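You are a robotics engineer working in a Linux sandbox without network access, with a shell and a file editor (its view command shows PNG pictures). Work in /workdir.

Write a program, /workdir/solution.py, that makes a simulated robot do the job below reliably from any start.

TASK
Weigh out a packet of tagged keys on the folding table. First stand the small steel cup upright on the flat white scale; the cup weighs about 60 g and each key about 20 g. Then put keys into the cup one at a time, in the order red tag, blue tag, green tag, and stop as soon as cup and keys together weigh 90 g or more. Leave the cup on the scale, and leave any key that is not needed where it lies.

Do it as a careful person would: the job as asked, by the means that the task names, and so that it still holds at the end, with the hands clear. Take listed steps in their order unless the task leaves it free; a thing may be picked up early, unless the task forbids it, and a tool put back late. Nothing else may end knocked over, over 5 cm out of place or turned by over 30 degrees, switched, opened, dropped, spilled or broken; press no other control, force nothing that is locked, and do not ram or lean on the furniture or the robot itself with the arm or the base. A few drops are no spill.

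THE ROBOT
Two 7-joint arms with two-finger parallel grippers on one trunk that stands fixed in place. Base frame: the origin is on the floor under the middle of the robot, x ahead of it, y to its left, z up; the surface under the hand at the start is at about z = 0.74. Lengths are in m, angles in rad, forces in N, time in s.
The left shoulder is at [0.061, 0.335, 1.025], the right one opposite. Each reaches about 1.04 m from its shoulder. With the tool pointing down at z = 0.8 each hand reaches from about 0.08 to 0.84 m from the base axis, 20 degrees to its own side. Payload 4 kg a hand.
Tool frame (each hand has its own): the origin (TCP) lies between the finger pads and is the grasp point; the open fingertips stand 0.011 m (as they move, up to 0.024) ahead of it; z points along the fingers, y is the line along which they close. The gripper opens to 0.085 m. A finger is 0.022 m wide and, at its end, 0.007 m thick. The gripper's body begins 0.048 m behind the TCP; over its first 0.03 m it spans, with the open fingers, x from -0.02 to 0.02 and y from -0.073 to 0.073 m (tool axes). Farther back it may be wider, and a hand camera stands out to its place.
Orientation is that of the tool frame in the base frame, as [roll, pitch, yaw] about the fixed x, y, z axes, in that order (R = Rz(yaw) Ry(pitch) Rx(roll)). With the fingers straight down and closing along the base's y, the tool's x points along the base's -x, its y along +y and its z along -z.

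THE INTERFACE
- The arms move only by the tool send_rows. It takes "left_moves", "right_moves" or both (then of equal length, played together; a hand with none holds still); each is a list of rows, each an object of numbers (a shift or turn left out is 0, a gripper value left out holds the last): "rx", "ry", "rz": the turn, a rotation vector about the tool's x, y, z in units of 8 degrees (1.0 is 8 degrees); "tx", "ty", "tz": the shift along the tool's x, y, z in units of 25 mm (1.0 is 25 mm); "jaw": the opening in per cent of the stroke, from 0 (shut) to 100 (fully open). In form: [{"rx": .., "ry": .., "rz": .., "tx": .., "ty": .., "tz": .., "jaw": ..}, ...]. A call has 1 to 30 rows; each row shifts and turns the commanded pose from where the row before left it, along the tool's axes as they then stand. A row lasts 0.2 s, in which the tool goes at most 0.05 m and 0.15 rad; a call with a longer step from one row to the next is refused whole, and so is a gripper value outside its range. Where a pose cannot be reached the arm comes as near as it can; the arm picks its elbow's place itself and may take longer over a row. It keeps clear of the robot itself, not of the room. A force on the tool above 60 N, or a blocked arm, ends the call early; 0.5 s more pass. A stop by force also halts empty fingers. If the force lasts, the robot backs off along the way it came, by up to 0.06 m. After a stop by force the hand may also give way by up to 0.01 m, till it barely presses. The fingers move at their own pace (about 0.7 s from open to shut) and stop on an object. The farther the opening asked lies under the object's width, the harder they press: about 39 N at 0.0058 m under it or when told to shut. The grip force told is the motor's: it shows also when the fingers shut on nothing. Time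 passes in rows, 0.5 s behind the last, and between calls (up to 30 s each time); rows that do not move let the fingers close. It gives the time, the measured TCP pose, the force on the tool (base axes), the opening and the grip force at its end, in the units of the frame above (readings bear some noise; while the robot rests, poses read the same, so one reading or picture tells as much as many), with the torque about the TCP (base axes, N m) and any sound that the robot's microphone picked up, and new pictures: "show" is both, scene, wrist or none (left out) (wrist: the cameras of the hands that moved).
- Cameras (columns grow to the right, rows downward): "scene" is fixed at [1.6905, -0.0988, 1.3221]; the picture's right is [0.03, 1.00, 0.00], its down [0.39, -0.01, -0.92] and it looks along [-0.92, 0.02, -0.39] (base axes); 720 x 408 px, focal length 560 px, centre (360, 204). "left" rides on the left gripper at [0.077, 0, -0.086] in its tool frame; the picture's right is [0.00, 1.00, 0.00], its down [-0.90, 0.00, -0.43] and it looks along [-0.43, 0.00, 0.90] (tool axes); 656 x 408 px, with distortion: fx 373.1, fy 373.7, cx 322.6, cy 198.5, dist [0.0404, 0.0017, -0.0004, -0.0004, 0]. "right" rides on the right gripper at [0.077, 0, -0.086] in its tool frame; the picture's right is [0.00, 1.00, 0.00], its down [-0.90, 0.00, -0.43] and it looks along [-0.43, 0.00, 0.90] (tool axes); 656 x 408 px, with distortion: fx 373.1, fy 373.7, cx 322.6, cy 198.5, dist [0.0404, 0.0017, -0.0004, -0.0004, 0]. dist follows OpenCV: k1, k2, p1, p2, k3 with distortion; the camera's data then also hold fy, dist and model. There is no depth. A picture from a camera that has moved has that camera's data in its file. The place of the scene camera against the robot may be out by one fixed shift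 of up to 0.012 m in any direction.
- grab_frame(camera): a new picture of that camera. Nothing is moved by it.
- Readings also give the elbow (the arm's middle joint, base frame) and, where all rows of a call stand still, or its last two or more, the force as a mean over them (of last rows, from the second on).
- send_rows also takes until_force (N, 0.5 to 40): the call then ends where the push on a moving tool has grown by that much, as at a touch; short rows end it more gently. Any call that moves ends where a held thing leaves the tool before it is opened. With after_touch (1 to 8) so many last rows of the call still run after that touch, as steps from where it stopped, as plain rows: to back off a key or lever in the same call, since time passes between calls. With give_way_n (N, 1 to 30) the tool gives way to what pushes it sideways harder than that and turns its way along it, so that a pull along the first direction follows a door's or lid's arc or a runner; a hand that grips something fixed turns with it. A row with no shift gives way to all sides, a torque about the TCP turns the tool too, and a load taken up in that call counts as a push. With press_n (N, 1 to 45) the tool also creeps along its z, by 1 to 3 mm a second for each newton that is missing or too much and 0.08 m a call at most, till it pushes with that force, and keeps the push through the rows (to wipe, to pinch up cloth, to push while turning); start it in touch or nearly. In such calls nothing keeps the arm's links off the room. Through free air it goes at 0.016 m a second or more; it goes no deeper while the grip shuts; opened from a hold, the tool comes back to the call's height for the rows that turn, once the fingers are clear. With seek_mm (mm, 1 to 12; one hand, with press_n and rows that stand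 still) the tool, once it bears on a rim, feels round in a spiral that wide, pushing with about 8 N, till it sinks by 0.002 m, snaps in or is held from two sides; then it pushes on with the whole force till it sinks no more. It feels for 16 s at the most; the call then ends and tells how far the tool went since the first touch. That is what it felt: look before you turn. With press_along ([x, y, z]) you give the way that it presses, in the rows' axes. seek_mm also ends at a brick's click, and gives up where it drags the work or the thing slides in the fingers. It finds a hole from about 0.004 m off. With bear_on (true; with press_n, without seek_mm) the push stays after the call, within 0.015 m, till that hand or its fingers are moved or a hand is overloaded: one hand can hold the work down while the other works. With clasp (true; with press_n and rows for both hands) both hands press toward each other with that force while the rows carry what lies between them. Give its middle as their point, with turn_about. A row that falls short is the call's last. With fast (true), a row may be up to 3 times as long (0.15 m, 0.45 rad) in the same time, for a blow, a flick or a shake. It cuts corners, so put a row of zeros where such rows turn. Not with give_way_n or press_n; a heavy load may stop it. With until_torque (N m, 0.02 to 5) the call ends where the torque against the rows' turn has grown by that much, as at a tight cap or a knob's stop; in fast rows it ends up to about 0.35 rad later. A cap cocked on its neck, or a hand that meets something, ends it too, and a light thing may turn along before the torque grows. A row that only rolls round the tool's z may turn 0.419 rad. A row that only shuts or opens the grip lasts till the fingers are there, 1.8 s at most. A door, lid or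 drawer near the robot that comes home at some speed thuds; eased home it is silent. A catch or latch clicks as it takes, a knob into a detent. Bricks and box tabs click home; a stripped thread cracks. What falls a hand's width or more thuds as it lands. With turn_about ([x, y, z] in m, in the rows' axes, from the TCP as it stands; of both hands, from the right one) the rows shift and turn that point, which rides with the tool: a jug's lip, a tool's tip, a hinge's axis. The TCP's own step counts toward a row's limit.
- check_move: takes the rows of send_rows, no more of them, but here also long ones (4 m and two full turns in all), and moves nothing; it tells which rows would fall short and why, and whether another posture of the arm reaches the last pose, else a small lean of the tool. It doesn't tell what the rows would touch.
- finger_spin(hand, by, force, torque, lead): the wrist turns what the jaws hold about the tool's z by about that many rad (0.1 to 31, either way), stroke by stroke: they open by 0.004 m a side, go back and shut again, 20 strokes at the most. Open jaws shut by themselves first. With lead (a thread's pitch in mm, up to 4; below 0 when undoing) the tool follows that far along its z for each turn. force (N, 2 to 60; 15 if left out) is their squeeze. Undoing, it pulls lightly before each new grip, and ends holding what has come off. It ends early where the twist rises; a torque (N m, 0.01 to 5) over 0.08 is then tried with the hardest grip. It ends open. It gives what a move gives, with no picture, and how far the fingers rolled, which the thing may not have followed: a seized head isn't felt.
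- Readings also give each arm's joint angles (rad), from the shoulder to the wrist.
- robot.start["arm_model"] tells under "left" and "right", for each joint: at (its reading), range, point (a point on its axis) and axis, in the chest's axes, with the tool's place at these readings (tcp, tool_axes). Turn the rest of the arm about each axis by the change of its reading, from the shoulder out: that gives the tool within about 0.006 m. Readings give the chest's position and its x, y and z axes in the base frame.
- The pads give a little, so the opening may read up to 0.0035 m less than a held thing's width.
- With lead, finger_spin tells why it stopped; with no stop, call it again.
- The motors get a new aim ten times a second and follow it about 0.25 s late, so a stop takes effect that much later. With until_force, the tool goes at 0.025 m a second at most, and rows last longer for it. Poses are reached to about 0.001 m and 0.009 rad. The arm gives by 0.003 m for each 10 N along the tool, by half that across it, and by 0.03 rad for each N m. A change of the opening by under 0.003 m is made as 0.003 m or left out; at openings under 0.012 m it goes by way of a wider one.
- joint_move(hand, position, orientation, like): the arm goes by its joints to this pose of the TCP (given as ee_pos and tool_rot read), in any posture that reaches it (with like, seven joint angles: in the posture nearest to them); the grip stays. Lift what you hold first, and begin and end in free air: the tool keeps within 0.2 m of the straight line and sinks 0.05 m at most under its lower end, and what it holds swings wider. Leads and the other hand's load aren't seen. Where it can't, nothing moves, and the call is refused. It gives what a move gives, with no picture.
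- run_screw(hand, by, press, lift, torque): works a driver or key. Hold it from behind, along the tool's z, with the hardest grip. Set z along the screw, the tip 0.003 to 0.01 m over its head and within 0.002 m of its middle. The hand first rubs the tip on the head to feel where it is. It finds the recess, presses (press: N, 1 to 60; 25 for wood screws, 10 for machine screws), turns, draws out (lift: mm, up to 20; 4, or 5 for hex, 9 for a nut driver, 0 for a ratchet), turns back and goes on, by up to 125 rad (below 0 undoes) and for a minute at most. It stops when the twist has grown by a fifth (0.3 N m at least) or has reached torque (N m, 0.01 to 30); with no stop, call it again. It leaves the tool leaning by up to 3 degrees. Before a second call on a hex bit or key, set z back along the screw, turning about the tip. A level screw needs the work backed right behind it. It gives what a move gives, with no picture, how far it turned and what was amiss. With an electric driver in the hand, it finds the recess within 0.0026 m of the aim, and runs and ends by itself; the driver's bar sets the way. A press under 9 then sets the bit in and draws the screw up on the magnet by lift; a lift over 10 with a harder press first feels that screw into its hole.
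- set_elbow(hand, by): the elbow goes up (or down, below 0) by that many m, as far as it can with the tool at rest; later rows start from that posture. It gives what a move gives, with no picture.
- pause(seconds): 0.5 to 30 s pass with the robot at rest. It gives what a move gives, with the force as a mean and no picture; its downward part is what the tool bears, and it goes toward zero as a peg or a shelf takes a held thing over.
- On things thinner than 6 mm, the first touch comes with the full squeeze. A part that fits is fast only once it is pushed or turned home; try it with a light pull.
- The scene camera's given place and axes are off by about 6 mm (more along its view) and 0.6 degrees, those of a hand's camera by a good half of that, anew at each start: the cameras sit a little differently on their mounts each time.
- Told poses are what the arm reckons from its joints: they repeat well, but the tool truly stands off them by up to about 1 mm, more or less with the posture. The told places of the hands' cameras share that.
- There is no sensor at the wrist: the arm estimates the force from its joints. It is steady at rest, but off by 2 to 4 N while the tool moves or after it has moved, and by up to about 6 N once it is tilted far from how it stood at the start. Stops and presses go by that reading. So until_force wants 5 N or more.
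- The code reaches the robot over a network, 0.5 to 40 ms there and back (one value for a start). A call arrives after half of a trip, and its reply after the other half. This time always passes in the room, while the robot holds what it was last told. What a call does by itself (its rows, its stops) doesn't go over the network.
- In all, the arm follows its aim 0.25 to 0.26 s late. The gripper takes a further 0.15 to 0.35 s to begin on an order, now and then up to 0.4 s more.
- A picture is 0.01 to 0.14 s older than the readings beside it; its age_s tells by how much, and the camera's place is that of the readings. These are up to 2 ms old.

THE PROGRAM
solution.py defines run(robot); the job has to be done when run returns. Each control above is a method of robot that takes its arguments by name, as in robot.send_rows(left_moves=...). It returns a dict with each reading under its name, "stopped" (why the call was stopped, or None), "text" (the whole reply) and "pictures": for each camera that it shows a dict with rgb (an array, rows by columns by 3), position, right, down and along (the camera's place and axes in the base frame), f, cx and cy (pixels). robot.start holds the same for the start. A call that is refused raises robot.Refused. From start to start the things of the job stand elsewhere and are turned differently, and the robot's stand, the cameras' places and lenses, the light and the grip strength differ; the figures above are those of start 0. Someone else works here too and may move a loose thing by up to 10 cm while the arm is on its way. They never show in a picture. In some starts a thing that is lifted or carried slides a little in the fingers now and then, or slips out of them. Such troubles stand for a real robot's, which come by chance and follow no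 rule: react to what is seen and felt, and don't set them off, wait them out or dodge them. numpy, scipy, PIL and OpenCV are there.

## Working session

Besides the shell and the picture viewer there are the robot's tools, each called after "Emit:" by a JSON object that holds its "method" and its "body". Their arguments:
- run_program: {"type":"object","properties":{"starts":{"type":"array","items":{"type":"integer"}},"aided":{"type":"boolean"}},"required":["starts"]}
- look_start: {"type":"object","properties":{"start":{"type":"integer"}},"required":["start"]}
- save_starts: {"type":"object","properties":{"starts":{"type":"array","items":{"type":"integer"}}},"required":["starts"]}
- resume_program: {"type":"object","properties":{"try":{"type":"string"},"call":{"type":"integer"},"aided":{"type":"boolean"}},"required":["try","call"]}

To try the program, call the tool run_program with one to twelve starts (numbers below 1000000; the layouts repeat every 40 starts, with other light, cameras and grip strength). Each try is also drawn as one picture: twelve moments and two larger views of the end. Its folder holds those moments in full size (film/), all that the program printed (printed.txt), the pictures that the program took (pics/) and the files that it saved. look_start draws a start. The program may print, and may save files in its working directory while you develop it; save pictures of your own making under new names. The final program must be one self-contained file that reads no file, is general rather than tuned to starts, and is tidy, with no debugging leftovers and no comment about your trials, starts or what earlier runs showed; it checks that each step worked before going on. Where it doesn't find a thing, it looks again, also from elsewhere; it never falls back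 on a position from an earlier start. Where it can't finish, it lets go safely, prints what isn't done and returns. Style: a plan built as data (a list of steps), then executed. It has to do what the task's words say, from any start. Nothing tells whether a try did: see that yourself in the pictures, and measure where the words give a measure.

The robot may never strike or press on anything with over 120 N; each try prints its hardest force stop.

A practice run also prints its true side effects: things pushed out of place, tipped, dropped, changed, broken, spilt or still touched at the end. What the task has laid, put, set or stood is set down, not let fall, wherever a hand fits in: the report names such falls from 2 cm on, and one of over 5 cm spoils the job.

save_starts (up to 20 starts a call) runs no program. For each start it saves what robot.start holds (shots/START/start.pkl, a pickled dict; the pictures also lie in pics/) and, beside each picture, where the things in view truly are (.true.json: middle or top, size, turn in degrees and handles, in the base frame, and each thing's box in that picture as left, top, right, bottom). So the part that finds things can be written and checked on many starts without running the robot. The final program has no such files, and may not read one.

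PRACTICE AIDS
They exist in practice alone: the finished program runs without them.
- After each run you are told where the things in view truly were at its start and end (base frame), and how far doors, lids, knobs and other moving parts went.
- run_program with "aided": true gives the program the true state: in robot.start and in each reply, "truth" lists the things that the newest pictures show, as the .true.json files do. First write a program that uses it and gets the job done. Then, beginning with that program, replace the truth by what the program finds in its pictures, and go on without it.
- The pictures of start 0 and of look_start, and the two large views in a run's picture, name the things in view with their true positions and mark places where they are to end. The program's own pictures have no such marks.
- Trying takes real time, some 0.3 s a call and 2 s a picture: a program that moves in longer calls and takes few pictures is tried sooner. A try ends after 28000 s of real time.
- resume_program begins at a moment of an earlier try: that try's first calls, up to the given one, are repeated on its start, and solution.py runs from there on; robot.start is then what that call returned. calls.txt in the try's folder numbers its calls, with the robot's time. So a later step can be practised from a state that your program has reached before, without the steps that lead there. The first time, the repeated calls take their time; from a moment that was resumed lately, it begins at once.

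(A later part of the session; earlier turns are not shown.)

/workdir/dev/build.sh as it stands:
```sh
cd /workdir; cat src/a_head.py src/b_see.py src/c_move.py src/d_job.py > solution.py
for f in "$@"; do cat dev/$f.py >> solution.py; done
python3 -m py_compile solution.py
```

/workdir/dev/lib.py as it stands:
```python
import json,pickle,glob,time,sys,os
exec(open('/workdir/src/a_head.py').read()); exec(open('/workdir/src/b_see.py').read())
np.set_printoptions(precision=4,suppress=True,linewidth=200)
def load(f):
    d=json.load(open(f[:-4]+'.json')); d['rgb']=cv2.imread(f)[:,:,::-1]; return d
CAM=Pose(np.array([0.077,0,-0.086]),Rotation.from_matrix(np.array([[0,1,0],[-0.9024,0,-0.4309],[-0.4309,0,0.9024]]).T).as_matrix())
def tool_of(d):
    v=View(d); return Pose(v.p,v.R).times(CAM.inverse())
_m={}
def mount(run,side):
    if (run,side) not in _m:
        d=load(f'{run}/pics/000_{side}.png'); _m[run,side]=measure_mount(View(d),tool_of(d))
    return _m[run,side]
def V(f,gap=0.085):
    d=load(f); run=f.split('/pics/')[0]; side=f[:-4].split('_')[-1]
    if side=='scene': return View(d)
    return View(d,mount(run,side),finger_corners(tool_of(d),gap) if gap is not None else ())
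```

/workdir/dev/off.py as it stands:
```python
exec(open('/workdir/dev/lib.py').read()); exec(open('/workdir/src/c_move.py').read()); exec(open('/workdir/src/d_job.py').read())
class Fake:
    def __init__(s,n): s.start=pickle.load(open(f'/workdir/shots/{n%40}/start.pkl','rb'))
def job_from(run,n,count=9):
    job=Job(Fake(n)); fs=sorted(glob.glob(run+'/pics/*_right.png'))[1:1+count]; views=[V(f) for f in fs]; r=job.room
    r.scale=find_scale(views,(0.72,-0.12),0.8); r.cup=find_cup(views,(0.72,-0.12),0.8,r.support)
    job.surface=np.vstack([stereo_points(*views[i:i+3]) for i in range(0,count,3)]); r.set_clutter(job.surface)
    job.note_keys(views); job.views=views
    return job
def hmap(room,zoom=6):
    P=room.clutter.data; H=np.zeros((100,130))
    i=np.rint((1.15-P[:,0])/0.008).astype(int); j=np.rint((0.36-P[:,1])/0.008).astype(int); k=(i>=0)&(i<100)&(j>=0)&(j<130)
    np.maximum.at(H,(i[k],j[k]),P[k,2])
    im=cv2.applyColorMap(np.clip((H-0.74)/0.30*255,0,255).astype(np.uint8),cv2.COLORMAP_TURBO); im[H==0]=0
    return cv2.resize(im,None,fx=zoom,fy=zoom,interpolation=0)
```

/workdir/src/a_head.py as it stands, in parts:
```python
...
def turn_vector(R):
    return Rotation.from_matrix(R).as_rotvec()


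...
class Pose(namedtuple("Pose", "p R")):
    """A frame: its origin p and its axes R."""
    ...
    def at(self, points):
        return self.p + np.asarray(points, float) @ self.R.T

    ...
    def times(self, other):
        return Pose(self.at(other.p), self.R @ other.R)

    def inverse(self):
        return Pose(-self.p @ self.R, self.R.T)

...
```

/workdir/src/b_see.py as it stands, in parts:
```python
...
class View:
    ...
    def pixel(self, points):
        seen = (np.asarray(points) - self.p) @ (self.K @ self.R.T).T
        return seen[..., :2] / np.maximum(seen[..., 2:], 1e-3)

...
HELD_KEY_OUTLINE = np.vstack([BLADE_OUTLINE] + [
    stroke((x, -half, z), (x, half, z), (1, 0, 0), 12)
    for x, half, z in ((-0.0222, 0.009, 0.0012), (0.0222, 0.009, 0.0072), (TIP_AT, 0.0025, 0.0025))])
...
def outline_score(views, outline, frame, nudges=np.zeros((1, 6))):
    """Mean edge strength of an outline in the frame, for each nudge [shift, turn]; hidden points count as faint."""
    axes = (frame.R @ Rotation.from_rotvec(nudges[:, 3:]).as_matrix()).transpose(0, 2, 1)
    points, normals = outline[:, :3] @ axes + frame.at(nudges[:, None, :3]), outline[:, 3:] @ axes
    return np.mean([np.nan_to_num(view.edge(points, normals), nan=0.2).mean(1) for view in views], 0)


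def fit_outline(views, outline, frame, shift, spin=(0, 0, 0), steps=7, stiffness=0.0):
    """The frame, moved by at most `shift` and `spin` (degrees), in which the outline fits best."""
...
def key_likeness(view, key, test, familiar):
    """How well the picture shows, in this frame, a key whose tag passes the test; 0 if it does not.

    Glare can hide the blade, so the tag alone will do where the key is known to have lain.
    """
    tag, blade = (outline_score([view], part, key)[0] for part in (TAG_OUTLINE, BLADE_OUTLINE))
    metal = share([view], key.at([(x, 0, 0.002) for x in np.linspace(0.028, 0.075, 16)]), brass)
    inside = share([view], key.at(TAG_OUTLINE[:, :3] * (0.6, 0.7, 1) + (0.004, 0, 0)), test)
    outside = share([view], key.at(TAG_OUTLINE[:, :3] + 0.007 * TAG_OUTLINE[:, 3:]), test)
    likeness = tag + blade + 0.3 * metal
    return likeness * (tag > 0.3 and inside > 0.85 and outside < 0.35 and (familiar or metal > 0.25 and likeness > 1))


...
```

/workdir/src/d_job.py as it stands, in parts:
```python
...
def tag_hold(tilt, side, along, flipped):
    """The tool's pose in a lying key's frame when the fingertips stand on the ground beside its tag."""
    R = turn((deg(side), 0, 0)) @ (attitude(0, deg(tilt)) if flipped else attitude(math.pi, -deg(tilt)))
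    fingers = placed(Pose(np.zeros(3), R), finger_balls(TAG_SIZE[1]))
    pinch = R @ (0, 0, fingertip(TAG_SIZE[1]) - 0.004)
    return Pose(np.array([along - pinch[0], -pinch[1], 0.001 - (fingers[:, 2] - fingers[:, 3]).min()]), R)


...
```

View /workdir/view/m1.png

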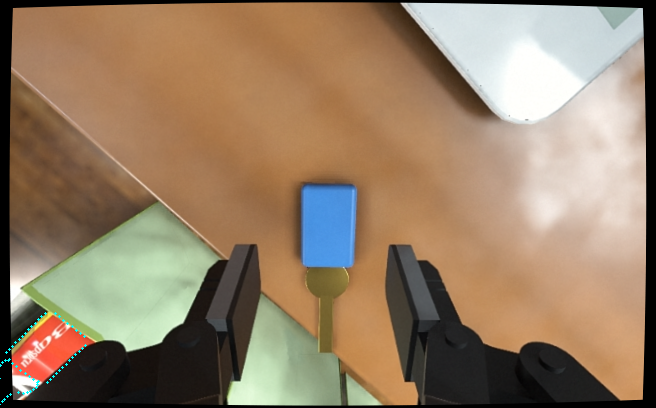

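```bash
cd /workdir && python3 - <<'E'
s=open('src/b_see.py').read()
s=s.replace('''    likeness = tag + blade + 0.3 * metal
    return likeness * (tag > 0.3 and inside > 0.85 and outside < 0.35 and (familiar or metal > 0.25 and likeness > 1))
''','''    plausible = tag > 0.3 and inside > 0.85 and outside < 0.35 and (familiar or blade > 0.33 and metal > 0.4)
    return (tag + blade + 0.3 * metal) * plausible
''')
open('src/b_see.py','w').write(s)
E
sh dev/build.sh debug
```

```text
(no output)
```

Emit:
{"method": "run_program", "body": {"starts": [13,14,15,16,17,18,19,20,21,22,23,24]}}

```text
start 13: the program ran to its end; ended at 167 s after 99 calls; force stops 0; side effects: none; picture: runs/009_start13/film.png
truly, at the start (base frame, m): steel cup middle [0.75, -0.3, 0.787], turned -90.0 degrees; packing scale pan top [0.788, -0.07, 0.758], turned -90.0 degrees; house key with tag middle [0.614, -0.09, 0.744], turned -90.0 degrees; house key with tag middle [0.701, 0.114, 0.744], turned -79.0 degrees; white kettle lid middle [0.553, -0.371, 0.963], turned to -0.0 degrees (shut 0.0, open 82.0); white kettle middle [0.527, -0.361, 0.862], turned 160.0 degrees; white kettle switch middle [0.538, -0.262, 0.786], turned to 0.0 degrees (shut 0.0, open 14.0); house key with tag middle [0.494, -0.02, 0.744], turned -90.0 degrees; kettle base middle [0.557, -0.371, 0.759], turned 160.0 degrees; kettle base plug middle [0.7, -0.538, 0.93], turned 180.0 degrees; wicker tray middle [0.62, -0.365, 0.767], turned -90.0 degrees; kettle base cord middle [0.648, -0.499, 0.824]; packing scale tare button middle [0.684, -0.125, 0.759], slid to -0.0 (shut 0.0, open 0.002)
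truly, at the end (base frame, m): steel cup middle [0.787, -0.074, 0.797], turned -81.0 degrees; packing scale pan top [0.788, -0.07, 0.758], turned -90.0 degrees; house key with tag middle [0.792, -0.076, 0.806], turned -119.0 degrees; house key with tag middle [0.785, -0.074, 0.808], turned -119.0 degrees; white kettle lid middle [0.553, -0.371, 0.963], turned to -0.0 degrees (shut 0.0, open 82.0); white kettle middle [0.527, -0.361, 0.862], turned 160.0 degrees; white kettle switch middle [0.538, -0.262, 0.786], turned to 0.0 degrees (shut 0.0, open 14.0); kettle base middle [0.557, -0.371, 0.759], turned 160.0 degrees; kettle base plug middle [0.7, -0.538, 0.93], turned 180.0 degrees; kettle base cord middle [0.648, -0.499, 0.824]; wicker tray middle [0.62, -0.365, 0.767], turned -90.0 degrees
truly, parts that move: white kettle lid turns from 0 (shut) to 82 (open) degrees: -0 at the start, -0 to -0 on the way, -0 at the end; white kettle switch turns from 0 (shut) to 14 (open) degrees: 0 at the start, 0 to 0 on the way, 0 at the end; packing scale tare button slides from 0 (shut) to 2 (open) mm: -0 at the start, -0 to -0 on the way, -0 at the end
The cup with 0 keys weighs 60 g.
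The cup with 1 keys weighs 76 g.
The cup with 2 keys weighs 92 g.

start 14: the program ran to its end; ended at 165 s after 97 calls; force stops 0; side effects: none; picture: runs/009_start14/film.png
truly, at the start (base frame, m): steel cup middle [0.75, -0.3, 0.787], turned -90.0 degrees; packing scale pan top [0.788, -0.07, 0.758], turned -90.0 degrees; house key with tag middle [0.6, -0.141, 0.744], turned -20.0 degrees; house key with tag middle [0.626, 0.117, 0.744], turned 121.0 degrees; white kettle lid middle [0.553, -0.37, 0.963], turned to -0.0 degrees (shut 0.0, open 82.0); white kettle middle [0.527, -0.36, 0.862], turned 160.0 degrees; kettle base plug middle [0.7, -0.538, 0.93], turned -180.0 degrees; kettle base cord middle [0.648, -0.498, 0.824]; white kettle switch middle [0.538, -0.261, 0.786], turned to 0.0 degrees (shut 0.0, open 14.0); kettle base middle [0.557, -0.371, 0.759], turned 160.0 degrees; wicker tray middle [0.62, -0.365, 0.767], turned -90.0 degrees; house key with tag middle [0.494, -0.02, 0.744], turned -90.0 degrees; packing scale tare button middle [0.684, -0.125, 0.759], slid to -0.0 (shut 0.0, open 0.002)
truly, at the end (base frame, m): steel cup middle [0.791, -0.069, 0.797], turned -31.0 degrees; packing scale pan top [0.788, -0.07, 0.758], turned -90.0 degrees; house key with tag middle [0.794, -0.071, 0.806], turned -121.0 degrees; house key with tag middle [0.79, -0.069, 0.811], turned -120.0 degrees; white kettle lid middle [0.553, -0.37, 0.963], turned to -0.0 degrees (shut 0.0, open 82.0); white kettle middle [0.527, -0.36, 0.862], turned 160.0 degrees; white kettle switch middle [0.538, -0.261, 0.786], turned to 0.0 degrees (shut 0.0, open 14.0); kettle base middle [0.557, -0.371, 0.759], turned 160.0 degrees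; kettle base plug middle [0.7, -0.538, 0.93], turned -180.0 degrees; kettle base cord middle [0.648, -0.498, 0.824]; wicker tray middle [0.62, -0.365, 0.767], turned -90.0 degrees
truly, parts that move: white kettle lid turns from 0 (shut) to 82 (open) degrees: -0 at the start, -0 to -0 on the way, -0 at the end; white kettle switch turns from 0 (shut) to 14 (open) degrees: 0 at the start, 0 to 0 on the way, 0 at the end; packing scale tare button slides from 0 (shut) to 2 (open) mm: -0 at the start, -0 to -0 on the way, -0 at the end
The cup with 0 keys weighs 60 g.
The cup with 1 keys weighs 76 g.
The cup with 2 keys weighs 92 g.

start 15: the program ran to its end; ended at 192 s after 116 calls; force stops 0; side effects: none; picture: runs/009_start15/film.png
truly, at the start (base frame, m): steel cup middle [0.8, -0.3, 0.787], turned -90.0 degrees; packing scale pan top [0.838, -0.07, 0.758], turned -90.0 degrees; house key with tag middle [0.656, -0.082, 0.744], turned -20.0 degrees; house key with tag middle [0.703, 0.084, 0.744], turned -126.0 degrees; white kettle lid middle [0.603, -0.371, 0.963], turned to -0.0 degrees (shut 0.0, open 82.0); white kettle middle [0.577, -0.361, 0.862], turned 160.0 degrees; white kettle switch middle [0.588, -0.262, 0.786], turned to 0.0 degrees (shut 0.0, open 14.0); kettle base middle [0.607, -0.371, 0.759], turned 160.0 degrees; wicker tray middle [0.67, -0.365, 0.767], turned -90.0 degrees; kettle base cord middle [0.698, -0.499, 0.824]; kettle base plug middle [0.75, -0.538, 0.93], turned 180.0 degrees
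truly, at the end (base frame, m): steel cup middle [0.838, -0.071, 0.797], turned -21.0 degrees; packing scale pan top [0.838, -0.07, 0.758], turned -90.0 degrees; house key with tag middle [0.843, -0.074, 0.807], turned -117.0 degrees; house key with tag middle [0.836, -0.071, 0.808], turned -117.0 degrees; white kettle lid middle [0.603, -0.371, 0.963], turned to -0.0 degrees (shut 0.0, open 82.0); white kettle middle [0.577, -0.361, 0.862], turned 160.0 degrees; white kettle switch middle [0.588, -0.262, 0.786], turned to 0.0 degrees (shut 0.0, open 14.0); kettle base middle [0.607, -0.371, 0.759], turned 160.0 degrees
truly, parts that move: white kettle lid turns from 0 (shut) to 82 (open) degrees: -0 at the start, -0 to -0 on the way, -0 at the end; white kettle switch turns from 0 (shut) to 14 (open) degrees: 0 at the start, 0 to 0 on the way, 0 at the end; packing scale tare button slides from 0 (shut) to 2 (open) mm: -0 at the start, -0 to -0 on the way, -0 at the end
The cup with 0 keys weighs 60 g.
Setback in 'put the red key in the cup, if it is needed': the left hand was stopped in row 4 (left hand): the held thing left the tool; the commanded pose is now the measured one
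The cup with 0 keys weighs 60 g.
The cup with 1 keys weighs 76 g.
The cup with 2 keys weighs 92 g.

start 16: the program ran to its end; ended at 166 s after 98 calls; force stops 0; side effects: none; picture: runs/009_start16/film.png
truly, at the start (base frame, m): steel cup middle [0.8, -0.25, 0.787], turned -90.0 degrees; packing scale pan top [0.838, -0.02, 0.758], turned -90.0 degrees; house key with tag middle [0.6, -0.081, 0.744], turned -49.0 degrees; house key with tag middle [0.68, 0.155, 0.744], turned -61.0 degrees; white kettle lid middle [0.603, -0.321, 0.963], turned to -0.0 degrees (shut 0.0, open 82.0); white kettle middle [0.577, -0.311, 0.862], turned 160.0 degrees; white kettle switch middle [0.588, -0.212, 0.786], turned to 0.0 degrees (shut 0.0, open 14.0); kettle base middle [0.607, -0.321, 0.759], turned 160.0 degrees; house key with tag middle [0.544, 0.03, 0.744], turned -90.0 degrees; kettle base plug middle [0.75, -0.488, 0.93], turned 180.0 degrees; kettle base cord middle [0.698, -0.449, 0.824]; wicker tray middle [0.67, -0.315, 0.767], turned -90.0 degrees
truly, at the end (base frame, m): steel cup middle [0.838, -0.023, 0.797], turned -75.0 degrees; packing scale pan top [0.838, -0.02, 0.758], turned -90.0 degrees; house key with tag middle [0.842, -0.024, 0.806], turned -113.0 degrees; house key with tag middle [0.836, -0.023, 0.81], turned -114.0 degrees; white kettle lid middle [0.603, -0.321, 0.963], turned to -0.0 degrees (shut 0.0, open 82.0); white kettle middle [0.577, -0.311, 0.862], turned 160.0 degrees; white kettle switch middle [0.588, -0.212, 0.786], turned to 0.0 degrees (shut 0.0, open 14.0); kettle base middle [0.607, -0.321, 0.759], turned 160.0 degrees
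truly, parts that move: white kettle lid turns from 0 (shut) to 82 (open) degrees: -0 at the start, -0 to -0 on the way, -0 at the end; white kettle switch turns from 0 (shut) to 14 (open) degrees: 0 at the start, 0 to 0 on the way, 0 at the end; packing scale tare button slides from 0 (shut) to 2 (open) mm: -0 at the start, -0 to -0 on the way, -0 at the end
The cup with 0 keys weighs 60 g.
The cup with 1 keys weighs 76 g.
The cup with 2 keys weighs 92 g.

start 17: the program ran to its end; ended at 156 s after 97 calls; force stops 0; side effects: none; picture: runs/009_start17/film.png
truly, at the start (base frame, m): steel cup middle [0.8, -0.3, 0.787], turned -90.0 degrees; packing scale pan top [0.838, -0.07, 0.758], turned -90.0 degrees; house key with tag middle [0.613, -0.149, 0.744], turned -81.0 degrees; house key with tag middle [0.625, 0.072, 0.744], turned -125.0 degrees; white kettle lid middle [0.603, -0.371, 0.963], turned to -0.0 degrees (shut 0.0, open 82.0); white kettle middle [0.577, -0.361, 0.862], turned 160.0 degrees; kettle base plug middle [0.75, -0.538, 0.93], turned 180.0 degrees; white kettle switch middle [0.588, -0.262, 0.786], turned to 0.0 degrees (shut 0.0, open 14.0); kettle base cord middle [0.698, -0.499, 0.824]; kettle base middle [0.607, -0.371, 0.759], turned 160.0 degrees; house key with tag middle [0.544, -0.02, 0.744], turned -90.0 degrees; wicker tray middle [0.67, -0.365, 0.767], turned -90.0 degrees
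truly, at the end (base frame, m): steel cup middle [0.841, -0.066, 0.797], turned -26.0 degrees; packing scale pan top [0.838, -0.07, 0.758], turned -90.0 degrees; house key with tag middle [0.845, -0.065, 0.806], turned -65.0 degrees; house key with tag middle [0.839, -0.073, 0.809], turned -86.0 degrees; white kettle lid middle [0.603, -0.371, 0.963], turned to -0.0 degrees (shut 0.0, open 82.0); white kettle middle [0.577, -0.361, 0.862], turned 160.0 degrees; white kettle switch middle [0.588, -0.262, 0.786], turned to 0.0 degrees (shut 0.0, open 14.0); kettle base middle [0.607, -0.371, 0.759], turned 160.0 degrees
truly, parts that move: white kettle lid turns from 0 (shut) to 82 (open) degrees: -0 at the start, -0 to -0 on the way, -0 at the end; white kettle switch turns from 0 (shut) to 14 (open) degrees: 0 at the start, 0 to 0 on the way, 0 at the end; packing scale tare button slides from 0 (shut) to 2 (open) mm: -0 at the start, -0 to -0 on the way, -0 at the end
The cup with 0 keys weighs 60 g.
The cup with 1 keys weighs 76 g.
The cup with 2 keys weighs 92 g.

start 18: the program ran to its end; ended at 181 s after 112 calls; force stops 0; side effects: none; picture: runs/009_start18/film.png
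truly, at the start (base frame, m): steel cup middle [0.85, -0.3, 0.787], turned -90.0 degrees; packing scale pan top [0.888, -0.07, 0.758], turned -90.0 degrees; house key with tag middle [0.635, -0.113, 0.744], turned -149.0 degrees; house key with tag middle [0.669, 0.106, 0.744], turned -63.0 degrees; white kettle lid middle [0.653, -0.37, 0.963], turned to -0.0 degrees (shut 0.0, open 82.0); white kettle middle [0.627, -0.36, 0.862], turned 160.0 degrees; house key with tag middle [0.594, -0.02, 0.744], turned -90.0 degrees; white kettle switch middle [0.638, -0.261, 0.786], turned to 0.0 degrees (shut 0.0, open 14.0); kettle base middle [0.657, -0.371, 0.759], turned 160.0 degrees
truly, at the end (base frame, m): steel cup middle [0.889, -0.068, 0.797], turned -22.0 degrees; packing scale pan top [0.888, -0.07, 0.758], turned -90.0 degrees; house key with tag middle [0.894, -0.07, 0.806], turned -112.0 degrees; house key with tag middle [0.887, -0.07, 0.809], turned -114.0 degrees; white kettle lid middle [0.653, -0.37, 0.963], turned to -0.0 degrees (shut 0.0, open 82.0); white kettle middle [0.627, -0.36, 0.862], turned 160.0 degrees; white kettle switch middle [0.638, -0.261, 0.786], turned to 0.0 degrees (shut 0.0, open 14.0)
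truly, parts that move: white kettle lid turns from 0 (shut) to 82 (open) degrees: -0 at the start, -0 to -0 on the way, -0 at the end; white kettle switch turns from 0 (shut) to 14 (open) degrees: 0 at the start, 0 to 0 on the way, 0 at the end; packing scale tare button slides from 0 (shut) to 2 (open) mm: -0 at the start, -0 to -0 on the way, -0 at the end
The cup with 0 keys weighs 60 g.
Setback in 'put the red key in the cup, if it is needed': it is no longer where it was
The cup with 1 keys weighs 76 g.
The cup with 2 keys weighs 92 g.

start 19: the program ran to its end; ended at 205 s after 124 calls; force stops 0; side effects: none; picture: runs/009_start19/film.png
truly, at the start (base frame, m): steel cup middle [0.75, -0.3, 0.787], turned -90.0 degrees; packing scale pan top [0.788, -0.07, 0.758], turned -90.0 degrees; house key with tag middle [0.614, -0.09, 0.744], turned -90.0 degrees; house key with tag middle [0.674, 0.125, 0.744], turned -24.0 degrees; white kettle lid middle [0.553, -0.37, 0.963], turned to -0.0 degrees (shut 0.0, open 82.0); house key with tag middle [0.494, -0.02, 0.744], turned -90.0 degrees; white kettle middle [0.527, -0.36, 0.862], turned 160.0 degrees; white kettle switch middle [0.538, -0.261, 0.786], turned to 0.0 degrees (shut 0.0, open 14.0); kettle base middle [0.557, -0.371, 0.759], turned 160.0 degrees; packing scale tare button middle [0.684, -0.125, 0.759], slid to -0.0 (shut 0.0, open 0.002)
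truly, at the end (base frame, m): steel cup middle [0.785, -0.067, 0.797], turned -79.0 degrees; packing scale pan top [0.788, -0.07, 0.758], turned -90.0 degrees; house key with tag middle [0.791, -0.069, 0.806], turned -118.0 degrees; house key with tag middle [0.784, -0.066, 0.808], turned -119.0 degrees; white kettle lid middle [0.553, -0.37, 0.963], turned to -0.0 degrees (shut 0.0, open 82.0); white kettle middle [0.527, -0.36, 0.862], turned 160.0 degrees; white kettle switch middle [0.538, -0.261, 0.786], turned to 0.0 degrees (shut 0.0, open 14.0); kettle base middle [0.557, -0.371, 0.759], turned 160.0 degrees; kettle base plug middle [0.7, -0.538, 0.93], turned -180.0 degrees; kettle base cord middle [0.648, -0.498, 0.824]; wicker tray middle [0.62, -0.365, 0.767], turned -90.0 degrees
truly, parts that move: white kettle lid turns from 0 (shut) to 82 (open) degrees: -0 at the start, -0 to -0 on the way, -0 at the end; white kettle switch turns from 0 (shut) to 14 (open) degrees: 0 at the start, 0 to 0 on the way, 0 at the end; packing scale tare button slides from 0 (shut) to 2 (open) mm: -0 at the start, -0 to -0 on the way, -0 at the end
The cup with 0 keys weighs 60 g.
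Setback in 'put the red key in the cup, if it is needed': the left hand was stopped in row 14 (left hand): the held thing left the tool; the commanded pose is now the measured one
The cup with 0 keys weighs 60 g.
The cup with 1 keys weighs 76 g.
The cup with 2 keys weighs 92 g.

start 20: the program ran to its end; ended at 169 s after 98 calls; force stops 0; side effects: none; picture: runs/009_start20/film.png
truly, at the start (base frame, m): steel cup middle [0.8, -0.25, 0.787], turned -90.0 degrees; packing scale pan top [0.838, -0.02, 0.758], turned -90.0 degrees; house key with tag middle [0.611, -0.054, 0.744], turned -27.0 degrees; house key with tag middle [0.631, 0.175, 0.744], turned 32.0 degrees; white kettle lid middle [0.603, -0.321, 0.963], turned to -0.0 degrees (shut 0.0, open 82.0); white kettle middle [0.577, -0.311, 0.862], turned 160.0 degrees; white kettle switch middle [0.588, -0.212, 0.786], turned to 0.0 degrees (shut 0.0, open 14.0); house key with tag middle [0.544, 0.03, 0.744], turned -90.0 degrees; kettle base middle [0.607, -0.321, 0.759], turned 160.0 degrees
truly, at the end (base frame, m): steel cup middle [0.837, -0.023, 0.797], turned -19.0 degrees; packing scale pan top [0.838, -0.02, 0.758], turned -90.0 degrees; house key with tag middle [0.844, -0.026, 0.807], turned -110.0 degrees; house key with tag middle [0.836, -0.024, 0.808], turned -111.0 degrees; white kettle lid middle [0.603, -0.321, 0.963], turned to -0.0 degrees (shut 0.0, open 82.0); white kettle middle [0.577, -0.311, 0.862], turned 160.0 degrees; white kettle switch middle [0.588, -0.212, 0.786], turned to 0.0 degrees (shut 0.0, open 14.0); kettle base middle [0.607, -0.321, 0.759], turned 160.0 degrees
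truly, parts that move: white kettle lid turns from 0 (shut) to 82 (open) degrees: -0 at the start, -0 to -0 on the way, -0 at the end; white kettle switch turns from 0 (shut) to 14 (open) degrees: 0 at the start, 0 to 0 on the way, 0 at the end; packing scale tare button slides from 0 (shut) to 2 (open) mm: -0 at the start, -0 to -0 on the way, -0 at the end
The cup with 0 keys weighs 60 g.
The cup with 1 keys weighs 76 g.
The cup with 2 keys weighs 92 g.

start 21: the program ran to its end; ended at 162 s after 98 calls; force stops 0; side effects: none; picture: runs/009_start21/film.png
truly, at the start (base frame, m): steel cup middle [0.8, -0.3, 0.787], turned -90.0 degrees; packing scale pan top [0.838, -0.07, 0.758], turned -90.0 degrees; house key with tag middle [0.577, -0.102, 0.744], turned -115.0 degrees; house key with tag middle [0.636, 0.125, 0.744], turned 123.0 degrees; white kettle lid middle [0.603, -0.371, 0.963], turned to -0.0 degrees (shut 0.0, open 82.0); white kettle middle [0.577, -0.361, 0.862], turned 160.0 degrees; white kettle switch middle [0.588, -0.262, 0.786], turned to 0.0 degrees (shut 0.0, open 14.0); house key with tag middle [0.544, -0.02, 0.744], turned -90.0 degrees; kettle base middle [0.607, -0.371, 0.759], turned 160.0 degrees; wicker tray middle [0.67, -0.365, 0.767], turned -90.0 degrees; kettle base cord middle [0.698, -0.499, 0.824]; kettle base plug middle [0.75, -0.538, 0.93], turned 180.0 degrees; packing scale tare button middle [0.734, -0.125, 0.759], slid to -0.0 (shut 0.0, open 0.002)
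truly, at the end (base frame, m): steel cup middle [0.841, -0.076, 0.797], turned -22.0 degrees; packing scale pan top [0.838, -0.07, 0.758], turned -90.0 degrees; house key with tag middle [0.845, -0.076, 0.806], turned -72.0 degrees; house key with tag middle [0.839, -0.081, 0.808], turned -88.0 degrees; white kettle lid middle [0.603, -0.371, 0.963], turned to -0.0 degrees (shut 0.0, open 82.0); white kettle middle [0.577, -0.361, 0.862], turned 160.0 degrees; white kettle switch middle [0.588, -0.262, 0.786], turned to 0.0 degrees (shut 0.0, open 14.0); kettle base middle [0.607, -0.371, 0.759], turned 160.0 degrees
truly, parts that move: white kettle lid turns from 0 (shut) to 82 (open) degrees: -0 at the start, -0 to -0 on the way, -0 at the end; white kettle switch turns from 0 (shut) to 14 (open) degrees: 0 at the start, 0 to 0 on the way, 0 at the end; packing scale tare button slides from 0 (shut) to 2 (open) mm: -0 at the start, -0 to -0 on the way, -0 at the end
The cup with 0 keys weighs 60 g.
The cup with 1 keys weighs 76 g.
The cup with 2 keys weighs 92 g.

start 22: the program ran to its end; ended at 167 s after 97 calls; force stops 0; side effects: none; picture: runs/009_start22/film.png
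truly, at the start (base frame, m): steel cup middle [0.8, -0.25, 0.787], turned -90.0 degrees; packing scale pan top [0.838, -0.02, 0.758], turned -90.0 degrees; house key with tag middle [0.585, -0.067, 0.744], turned -23.0 degrees; house key with tag middle [0.722, 0.169, 0.744], turned 148.0 degrees; white kettle lid middle [0.603, -0.321, 0.963], turned to -0.0 degrees (shut 0.0, open 82.0); white kettle middle [0.577, -0.311, 0.862], turned 160.0 degrees; white kettle switch middle [0.588, -0.212, 0.786], turned to 0.0 degrees (shut 0.0, open 14.0); kettle base middle [0.607, -0.321, 0.759], turned 160.0 degrees; wicker tray middle [0.67, -0.315, 0.767], turned -90.0 degrees; kettle base plug middle [0.75, -0.488, 0.93], turned 180.0 degrees; kettle base cord middle [0.698, -0.449, 0.824]; house key with tag middle [0.544, 0.03, 0.744], turned -90.0 degrees; packing scale tare button middle [0.734, -0.075, 0.759], slid to -0.0 (shut 0.0, open 0.002)
truly, at the end (base frame, m): steel cup middle [0.838, -0.022, 0.797], turned -18.0 degrees; packing scale pan top [0.838, -0.02, 0.758], turned -90.0 degrees; house key with tag middle [0.843, -0.024, 0.806], turned -114.0 degrees; house key with tag middle [0.836, -0.023, 0.809], turned -115.0 degrees; white kettle lid middle [0.603, -0.321, 0.963], turned to -0.0 degrees (shut 0.0, open 82.0); white kettle middle [0.577, -0.311, 0.862], turned 160.0 degrees; white kettle switch middle [0.588, -0.212, 0.786], turned to 0.0 degrees (shut 0.0, open 14.0); kettle base middle [0.607, -0.321, 0.759], turned 160.0 degrees
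truly, parts that move: white kettle lid turns from 0 (shut) to 82 (open) degrees: -0 at the start, -0 to -0 on the way, -0 at the end; white kettle switch turns from 0 (shut) to 14 (open) degrees: 0 at the start, 0 to 0 on the way, 0 at the end; packing scale tare button slides from 0 (shut) to 2 (open) mm: -0 at the start, -0 to -0 on the way, -0 at the end
The cup with 0 keys weighs 60 g.
The cup with 1 keys weighs 76 g.
The cup with 2 keys weighs 92 g.

start 23: the program ran to its end; ended at 188 s after 112 calls; force stops 0; side effects: none; picture: runs/009_start23/film.png
truly, at the start (base frame, m): steel cup middle [0.85, -0.35, 0.787], turned -90.0 degrees; packing scale pan top [0.888, -0.12, 0.758], turned -90.0 degrees; house key with tag middle [0.711, -0.187, 0.744], turned -11.0 degrees; house key with tag middle [0.742, 0.068, 0.744], turned -159.0 degrees; white kettle lid middle [0.653, -0.42, 0.963], turned to -0.0 degrees (shut 0.0, open 82.0); white kettle middle [0.627, -0.41, 0.862], turned 160.0 degrees; white kettle switch middle [0.638, -0.311, 0.786], turned to 0.0 degrees (shut 0.0, open 14.0); house key with tag middle [0.594, -0.07, 0.744], turned -90.0 degrees
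truly, at the end (base frame, m): steel cup middle [0.89, -0.119, 0.797], turned -26.0 degrees; packing scale pan top [0.888, -0.12, 0.758], turned -90.0 degrees; house key with tag middle [0.894, -0.12, 0.806], turned -73.0 degrees; house key with tag middle [0.888, -0.125, 0.808], turned -85.0 degrees; white kettle lid middle [0.653, -0.42, 0.963], turned to -0.0 degrees (shut 0.0, open 82.0); white kettle middle [0.627, -0.41, 0.862], turned 160.0 degrees; white kettle switch middle [0.638, -0.311, 0.786], turned to 0.0 degrees (shut 0.0, open 14.0)
truly, parts that move: white kettle lid turns from 0 (shut) to 82 (open) degrees: -0 at the start, -0 to -0 on the way, -0 at the end; white kettle switch turns from 0 (shut) to 14 (open) degrees: 0 at the start, 0 to 0 on the way, 0 at the end; packing scale tare button slides from 0 (shut) to 2 (open) mm: -0 at the start, -0 to -0 on the way, -0 at the end
The cup with 0 keys weighs 60 g.
The cup with 1 keys weighs 76 g.
Setback in 'put the blue key in the cup, if it is needed': it is no longer where it was
The cup with 2 keys weighs 92 g.

start 24: the program ran to its end; ended at 165 s after 100 calls; force stops 0; side effects: none; picture: runs/009_start24/film.png
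truly, at the start (base frame, m): steel cup middle [0.85, -0.3, 0.787], turned -90.0 degrees; packing scale pan top [0.888, -0.07, 0.758], turned -90.0 degrees; house key with tag middle [0.71, -0.07, 0.744], turned -153.0 degrees; house key with tag middle [0.665, 0.093, 0.744], turned -106.0 degrees; white kettle lid middle [0.653, -0.371, 0.963], turned to -0.0 degrees (shut 0.0, open 82.0); white kettle middle [0.627, -0.361, 0.862], turned 160.0 degrees; white kettle switch middle [0.638, -0.262, 0.786], turned to 0.0 degrees (shut 0.0, open 14.0); kettle base middle [0.657, -0.371, 0.759], turned 160.0 degrees; kettle base plug middle [0.8, -0.538, 0.93], turned 180.0 degrees; kettle base cord middle [0.748, -0.499, 0.824]; wicker tray middle [0.72, -0.365, 0.767], turned -90.0 degrees; house key with tag middle [0.594, -0.02, 0.744], turned -90.0 degrees
truly, at the end (base frame, m): steel cup middle [0.887, -0.07, 0.797], turned -22.0 degrees; packing scale pan top [0.888, -0.07, 0.758], turned -90.0 degrees; house key with tag middle [0.895, -0.073, 0.807], turned -113.0 degrees; house key with tag middle [0.886, -0.07, 0.808], turned -113.0 degrees; white kettle lid middle [0.653, -0.371, 0.963], turned to -0.0 degrees (shut 0.0, open 82.0); white kettle middle [0.627, -0.361, 0.862], turned 160.0 degrees; white kettle switch middle [0.638, -0.262, 0.786], turned to 0.0 degrees (shut 0.0, open 14.0)
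truly, parts that move: white kettle lid turns from 0 (shut) to 82 (open) degrees: -0 at the start, -0 to -0 on the way, -0 at the end; white kettle switch turns from 0 (shut) to 14 (open) degrees: 0 at the start, 0 to 0 on the way, 0 at the end; packing scale tare button slides from 0 (shut) to 2 (open) mm: -0 at the start, -0 to -0 on the way, -0 at the end
The cup with 0 keys weighs 60 g.
The cup with 1 keys weighs 76 g.
The cup with 2 keys weighs 92 g.
```

View /workdir/runs/009_start19/film.png

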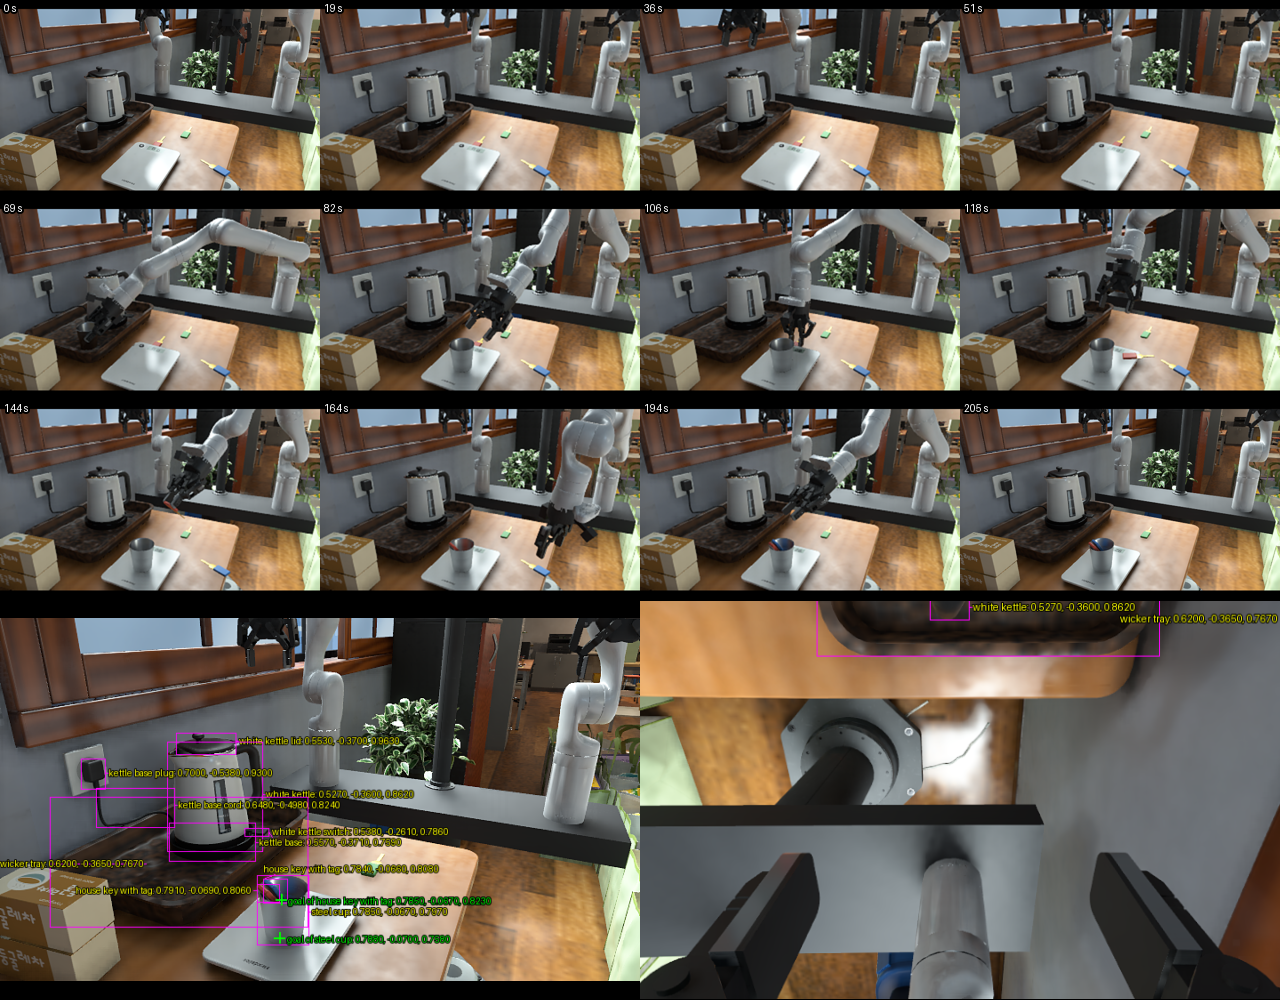

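```bash
cd /workdir && for s in 13 14 15 16 17 18 19 20 21 22 23 24; do echo "== $s"; grep -E "^(rim|held)" runs/009_start$s/log.txt | tr '\n' ' '; echo; grep -E "^plan" runs/009_start$s/log.txt | head -1 | cut -c1-140; done; grep -A12 -B4 "raised" runs/009_start19/log.txt | cut -c1-200 | head -30
```

```text
== 13
rim [0.4914] held [ 0.0001 -0.     -0.0039] True held [ 0.0007  0.     -0.0029] True 
plan left -1.03 [ 0.7487 -0.3007  0.8032] hold [-0.    -0.    -0.022] [ 0.766   0.     -0.6428] az -40 gap 0.085 roll 3
== 14
rim [0.4396] held [ 0.0003  0.     -0.0079] True held [-0.0031 -0.     -0.0111] True 
plan right -1.03 [ 0.7505 -0.2997  0.8034] hold [-0.    -0.    -0.022] [ 0.5    0.    -0.866] az -40 gap 0.085 roll -43
== 15
rim [0.3935] held [ 0.0031 -0.     -0.0032] True held [ 0.0005 -0.     -0.0078] True 
plan right -1.05 [ 0.7992 -0.2994  0.8043] hold [-0.    -0.    -0.022] [ 0.6428  0.     -0.766 ] az -50 gap 0.085 roll -53
== 16
rim [0.4835] held [ 0.0024 -0.     -0.0034] True held [-0.0007  0.     -0.0111] True 
plan left -0.95 [ 0.8003 -0.2517  0.804 ] hold [-0.    -0.    -0.022] [ 0.766   0.     -0.6428] az -40 gap 0.085 roll -2
== 17
rim [0.423] held [ 0.0012 -0.     -0.0017] True held [ 0.0024 -0.     -0.0013] True 
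plan right -1.12 [ 0.8    -0.2977  0.804 ] hold [-0.    -0.    -0.022] [ 0.5    0.    -0.866] az -50 gap 0.085 roll -53
== 18
rim [0.3735] held [ 0.0009 -0.     -0.005 ] True held [-0.0002 -0.     -0.0025] True 
plan right -1.12 [ 0.8503 -0.2975  0.8043] hold [-0.    -0.    -0.022] [ 0.5    0.    -0.866] az -50 gap 0.085 roll -53
== 19
rim [0.4409] held [ 0.0024  0.     -0.0056] True held [ 0.0043  0.     -0.0025] True 
plan left -0.92 [ 0.7485 -0.2967  0.8019] hold [-0.    -0.    -0.022] [ 0.766   0.     -0.6428] az -40 gap 0.085 roll 3
== 20
rim [0.4577] held [ 0.0036 -0.     -0.0039] True held [ 0.0041  0.     -0.0021] True 
plan right -1.19 [ 0.7982 -0.2511  0.8038] hold [-0.    -0.    -0.022] [ 0.5    0.    -0.866] az -50 gap 0.085 roll -56
== 21
rim [0.4129] held [ 0.0054  0.     -0.0081] True held [ 0.0029  0.     -0.0025] True 
plan right -1.11 [ 0.7996 -0.303   0.806 ] hold [-0.    -0.    -0.022] [ 0.6428  0.     -0.766 ] az -50 gap 0.085 roll -52
== 22
rim [0.4194] held [ 0.0019 -0.     -0.0024] True held [ 0.0002 -0.     -0.0009] True 
plan right -1.19 [ 0.7997 -0.2494  0.804 ] hold [-0.    -0.    -0.022] [ 0.5    0.    -0.866] az -50 gap 0.085 roll -57
== 23
rim [0.4507] held [ 0.0031 -0.     -0.0026] True held [ 0.0001  0.     -0.0026] True 
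plan right -1.05 [ 0.852  -0.349   0.8055] hold [-0.    -0.    -0.022] [ 0.5    0.    -0.866] az -50 gap 0.085 roll -49
== 24
rim [0.4499] held [ 0.0012  0.     -0.0029] True held [ 0.0007 -0.     -0.0022] True 
plan right -1.11 [ 0.8497 -0.301   0.8052] hold [-0.    -0.    -0.022] [ 0.5    0.    -0.866] az -50 gap 0.085 roll -52
    feel True left t=103.7 p=[ 0.6382 -0.0904  0.7633] z=[ 0.18 -0.   -0.98] gap=0.0447 elbow=[0.36 0.09 1.2 ] q=[ 0.68  1.15  0.01  0.84  0.12  1.01 -0.72] left=[-0.0004 -0.0003  0.0115]
    grip left t=105.5 p=[ 0.6384 -0.0905  0.7652] z=[ 0.18 -0.   -0.98] gap=0.0280 elbow=[0.36 0.09 1.2 ] q=[ 0.68  1.15  0.01  0.84  0.12  1.01 -0.72]
    run_to left t=107.0 p=[ 0.6234 -0.0923  0.7957] z=[ 0.18 -0.   -0.98] gap=0.0280 elbow=[0.35 0.1  1.22] q=[ 0.7   1.08  0.01  0.89  0.12  1.03 -0.74] miss=0.0007
    take_key DONE scale=[ 0.7701 -0.0703  0.758 ] cup=[ 0.786  -0.0669  0.836 ] keys={'blue': (array([0.684, 0.155, 0.74 ]), -114), 'green': (array([ 0.5201, -0.016 ,  0.74  ]), 179)} packed={}
    run_to raised the left hand was stopped in row 14 (left hand): the held thing left the tool; the commanded pose is now the measured one
    add_key raised the left hand was stopped in row 14 (left hand): the held thing left the tool; the commanded pose is now the measured one
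    recover DONE scale=[ 0.7701 -0.0703  0.758 ] cup=[ 0.786  -0.0669  0.836 ] keys={'blue': (array([0.684, 0.155, 0.74 ]), -114), 'green': (array([ 0.5201, -0.016 ,  0.74  ]), 179)} packed={}
    run_to left t=113.2 p=[ 0.7072 -0.0443  0.9221] z=[ 0.47 -0.28 -0.84] gap=0.0000 elbow=[0.34 0.22 1.32] q=[ 0.38  0.81 -0.27  1.24  0.34  0.56 -0.21] miss=0.0009
    look left t=115.8
    run_to left t=118.4 p=[ 0.7006 -0.0645  0.9217] z=[ 0.54 -0.05 -0.84] gap=0.0853 elbow=[0.3  0.13 1.3 ] q=[ 0.72  0.85  0.1   1.12  0.36  0.71 -0.79] miss=0.0009
    look left t=119.5
    weigh DONE scale=[ 0.7707 -0.07    0.758 ] cup=[ 0.7867 -0.0668  0.836 ] keys={'blue': (array([0.684, 0.155, 0.74 ]), -114), 'green': (array([ 0.5201, -0.016 ,  0.74  ]), 179)} packed={}
    run_to left t=122.3 p=[0.6277 0.0136 0.9425] z=[ 0.48 -0.27 -0.83] gap=0.0853 elbow=[0.28 0.26 1.38] q=[ 0.35  0.57 -0.24  1.62  0.34  0.39 -0.27] miss=0.0017
    look left t=123.4
    seek_key DONE scale=[ 0.7707 -0.07    0.758 ] cup=[ 0.7867 -0.0668  0.836 ] keys={'blue': (array([0.684, 0.155, 0.74 ]), -114), 'green': (array([ 0.5222, -0.0202,  0.74  ]), 178), 'red': (array([ 
plan left -1.2 [ 0.7072 -0.0171  0.7837] hold [-0.0055 -0.      0.0257] [-0.1736  0.     -0.9848] az -64 gap 0.044 roll -35
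    run_to left t=127.3 p=[ 0.7065 -0.0175  0.8482] z=[ 0.07 -0.15 -0.99] gap=0.0853 elbow=[0.43 0.21 1.19] q=[ 0.33  1.18 -0.51  0.58  0.38  1.3   0.53] miss=0.0015
    look left t=129.7
```

```bash
cd /workdir && cat dev/t15.py | head -40; sed -n 1,12p runs/009_start16/calls.txt; grep -n "grab_frame" runs/009_start16/calls.txt | tail -9
```

```text
exec(open('dev/lib.py').read())
rng=np.random.default_rng(0)
for s in (3,5,6,7,9,10,11):
    run=f'runs/007_start{s}'; fs=sorted(glob.glob(run+'/pics/*.png'))[3:]; n=0
    for i,f in enumerate(fs):
        if f.endswith('scene.png') and i+1<len(fs):
            col=KEY_ORDER[n]; n+=1
            key=find_key([V(fs[i-4],0.044)],col,lambda p:TABLE); tool=tool_of(load(fs[i-3])); hold=key.inverse().times(tool)
            hold=Pose(hold.p*[1,0,1],hold.R)
            v=V(fs[i-2],0.028); k=tool_of(load(fs[i-2])).times(hold.inverse()); out=[]
            for j in range(5):
                pert=Pose(rng.uniform(-1,1,3)*[0.008,0,0.003],turn([0,rng.uniform(-1,1)*deg(14),0])) if j else Pose(np.zeros(3),np.eye(3))
                t=time.time(); g=fit_outline([v],HELD_KEY_OUTLINE,k.times(pert),(0.012,0,0.005),(0,20,0),21,0.01); t=time.time()-t
                out.append((k.local(g.at((TIP_AT,0,0)))-(TIP_AT,0,0))[[0,2]].round(4)*1000)
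            print(s,col,*out,shows_tag(v,k,col),round(key_likeness(v,k,tinted(col,0.3)),2),round(t,2))
1 1.7 s send_rows
2 2.8 s send_rows
3 10.5 s joint_move
4 20.4 s joint_move
5 21.4 s send_rows
6 22.5 s pause
7 22.5 s grab_frame
8 23.5 s send_rows
9 24.6 s pause
10 24.6 s grab_frame
11 25.8 s send_rows
12 26.9 s pause
51:51 84.1 s grab_frame
55:55 92.9 s grab_frame
58:58 96.0 s grab_frame
65:65 109.1 s grab_frame
74:74 122.6 s grab_frame
78:78 129.8 s grab_frame
81:81 132.9 s grab_frame
88:88 144.4 s grab_frame
97:97 158.9 s grab_frame
```

```bash
cd /workdir && cat > dev/t18.py <<'E'
exec(open('/workdir/dev/off.py').read())
import re
def held_views(run):
    """(view, told key frame) for the pictures with a key in the fingers"""
    L=open(run+'/log.txt').read().splitlines(); fs=sorted(glob.glob(run+'/pics/*_[lr]*.png'))[2:]
    i=-1; out=[]; hold=None
    for l in L:
        if l.strip().startswith('look '): i+=1
        if l.startswith('plan'):
            m=re.findall(r'\[([^\]]*)\]',l); hp=np.array(m[1].split(),float); z=np.array(m[2].split(),float)
        if l.startswith('held'):
            tilt=round(math.degrees(math.asin(z[0]))); side=round(math.degrees(math.atan2(z[1],-z[2])))
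            R=tag_hold(tilt,side,0,False).R
            v=V(fs[i],0.028); tool=tool_of(load(fs[i]))
            out.append((fs[i],v,tool.times(Pose(hp,R).inverse()),l))
    return out
if __name__=='__main__':
    ims=[]
    for run in sys.argv[1:]:
        for f,v,told,l in held_views(run):
            seen=fit_outline([v],HELD_KEY_OUTLINE,told,(0.012,0,0.005),(0,20,0),steps=21,stiffness=0.01)
            d=told.inverse().times(seen)
            print(f,l,d.p,np.degrees(turn_vector(d.R)).round(1),outline_score([v],HELD_KEY_OUTLINE,told),outline_score([v],HELD_KEY_OUTLINE,seen))
            im=cv2.resize(v.rgb[130:,230:420,::-1],None,fx=2,fy=2)
            for fr,c in ((told,(0,255,0)),(seen,(255,0,255))):
                for p in v.pixel(fr.at(HELD_KEY_OUTLINE[:,:3])): cv2.circle(im,tuple(np.rint((p-(230,130))*2+0.5).astype(int)),1,c,-1)
            ims.append(im)
    cv2.imwrite('view/m1.png',np.hstack(ims))
E
python3 dev/t18.py runs/009_start16 runs/009_start14
```

```text
runs/009_start16/pics/081_left.png held [ 0.0024 -0.     -0.0034] True [ 0.0024  0.     -0.0028] [0. 0. 0.] [0.5255] [0.6133]
runs/009_start16/pics/109_left.png held [-0.0007  0.     -0.0111] True [-0.0005  0.     -0.0019] [0. 6. 0.] [0.3215] [0.6188]
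runs/009_start14/pics/079_left.png held [ 0.0003  0.     -0.0079] True [ 0.0007 -0.     -0.0017] [0. 4. 0.] [0.4352] [0.6923]
runs/009_start14/pics/107_left.png held [-0.0031 -0.     -0.0111] True [-0.0017 -0.      0.0002] [-0.  8.  0.] [0.2996] [0.7026]
```

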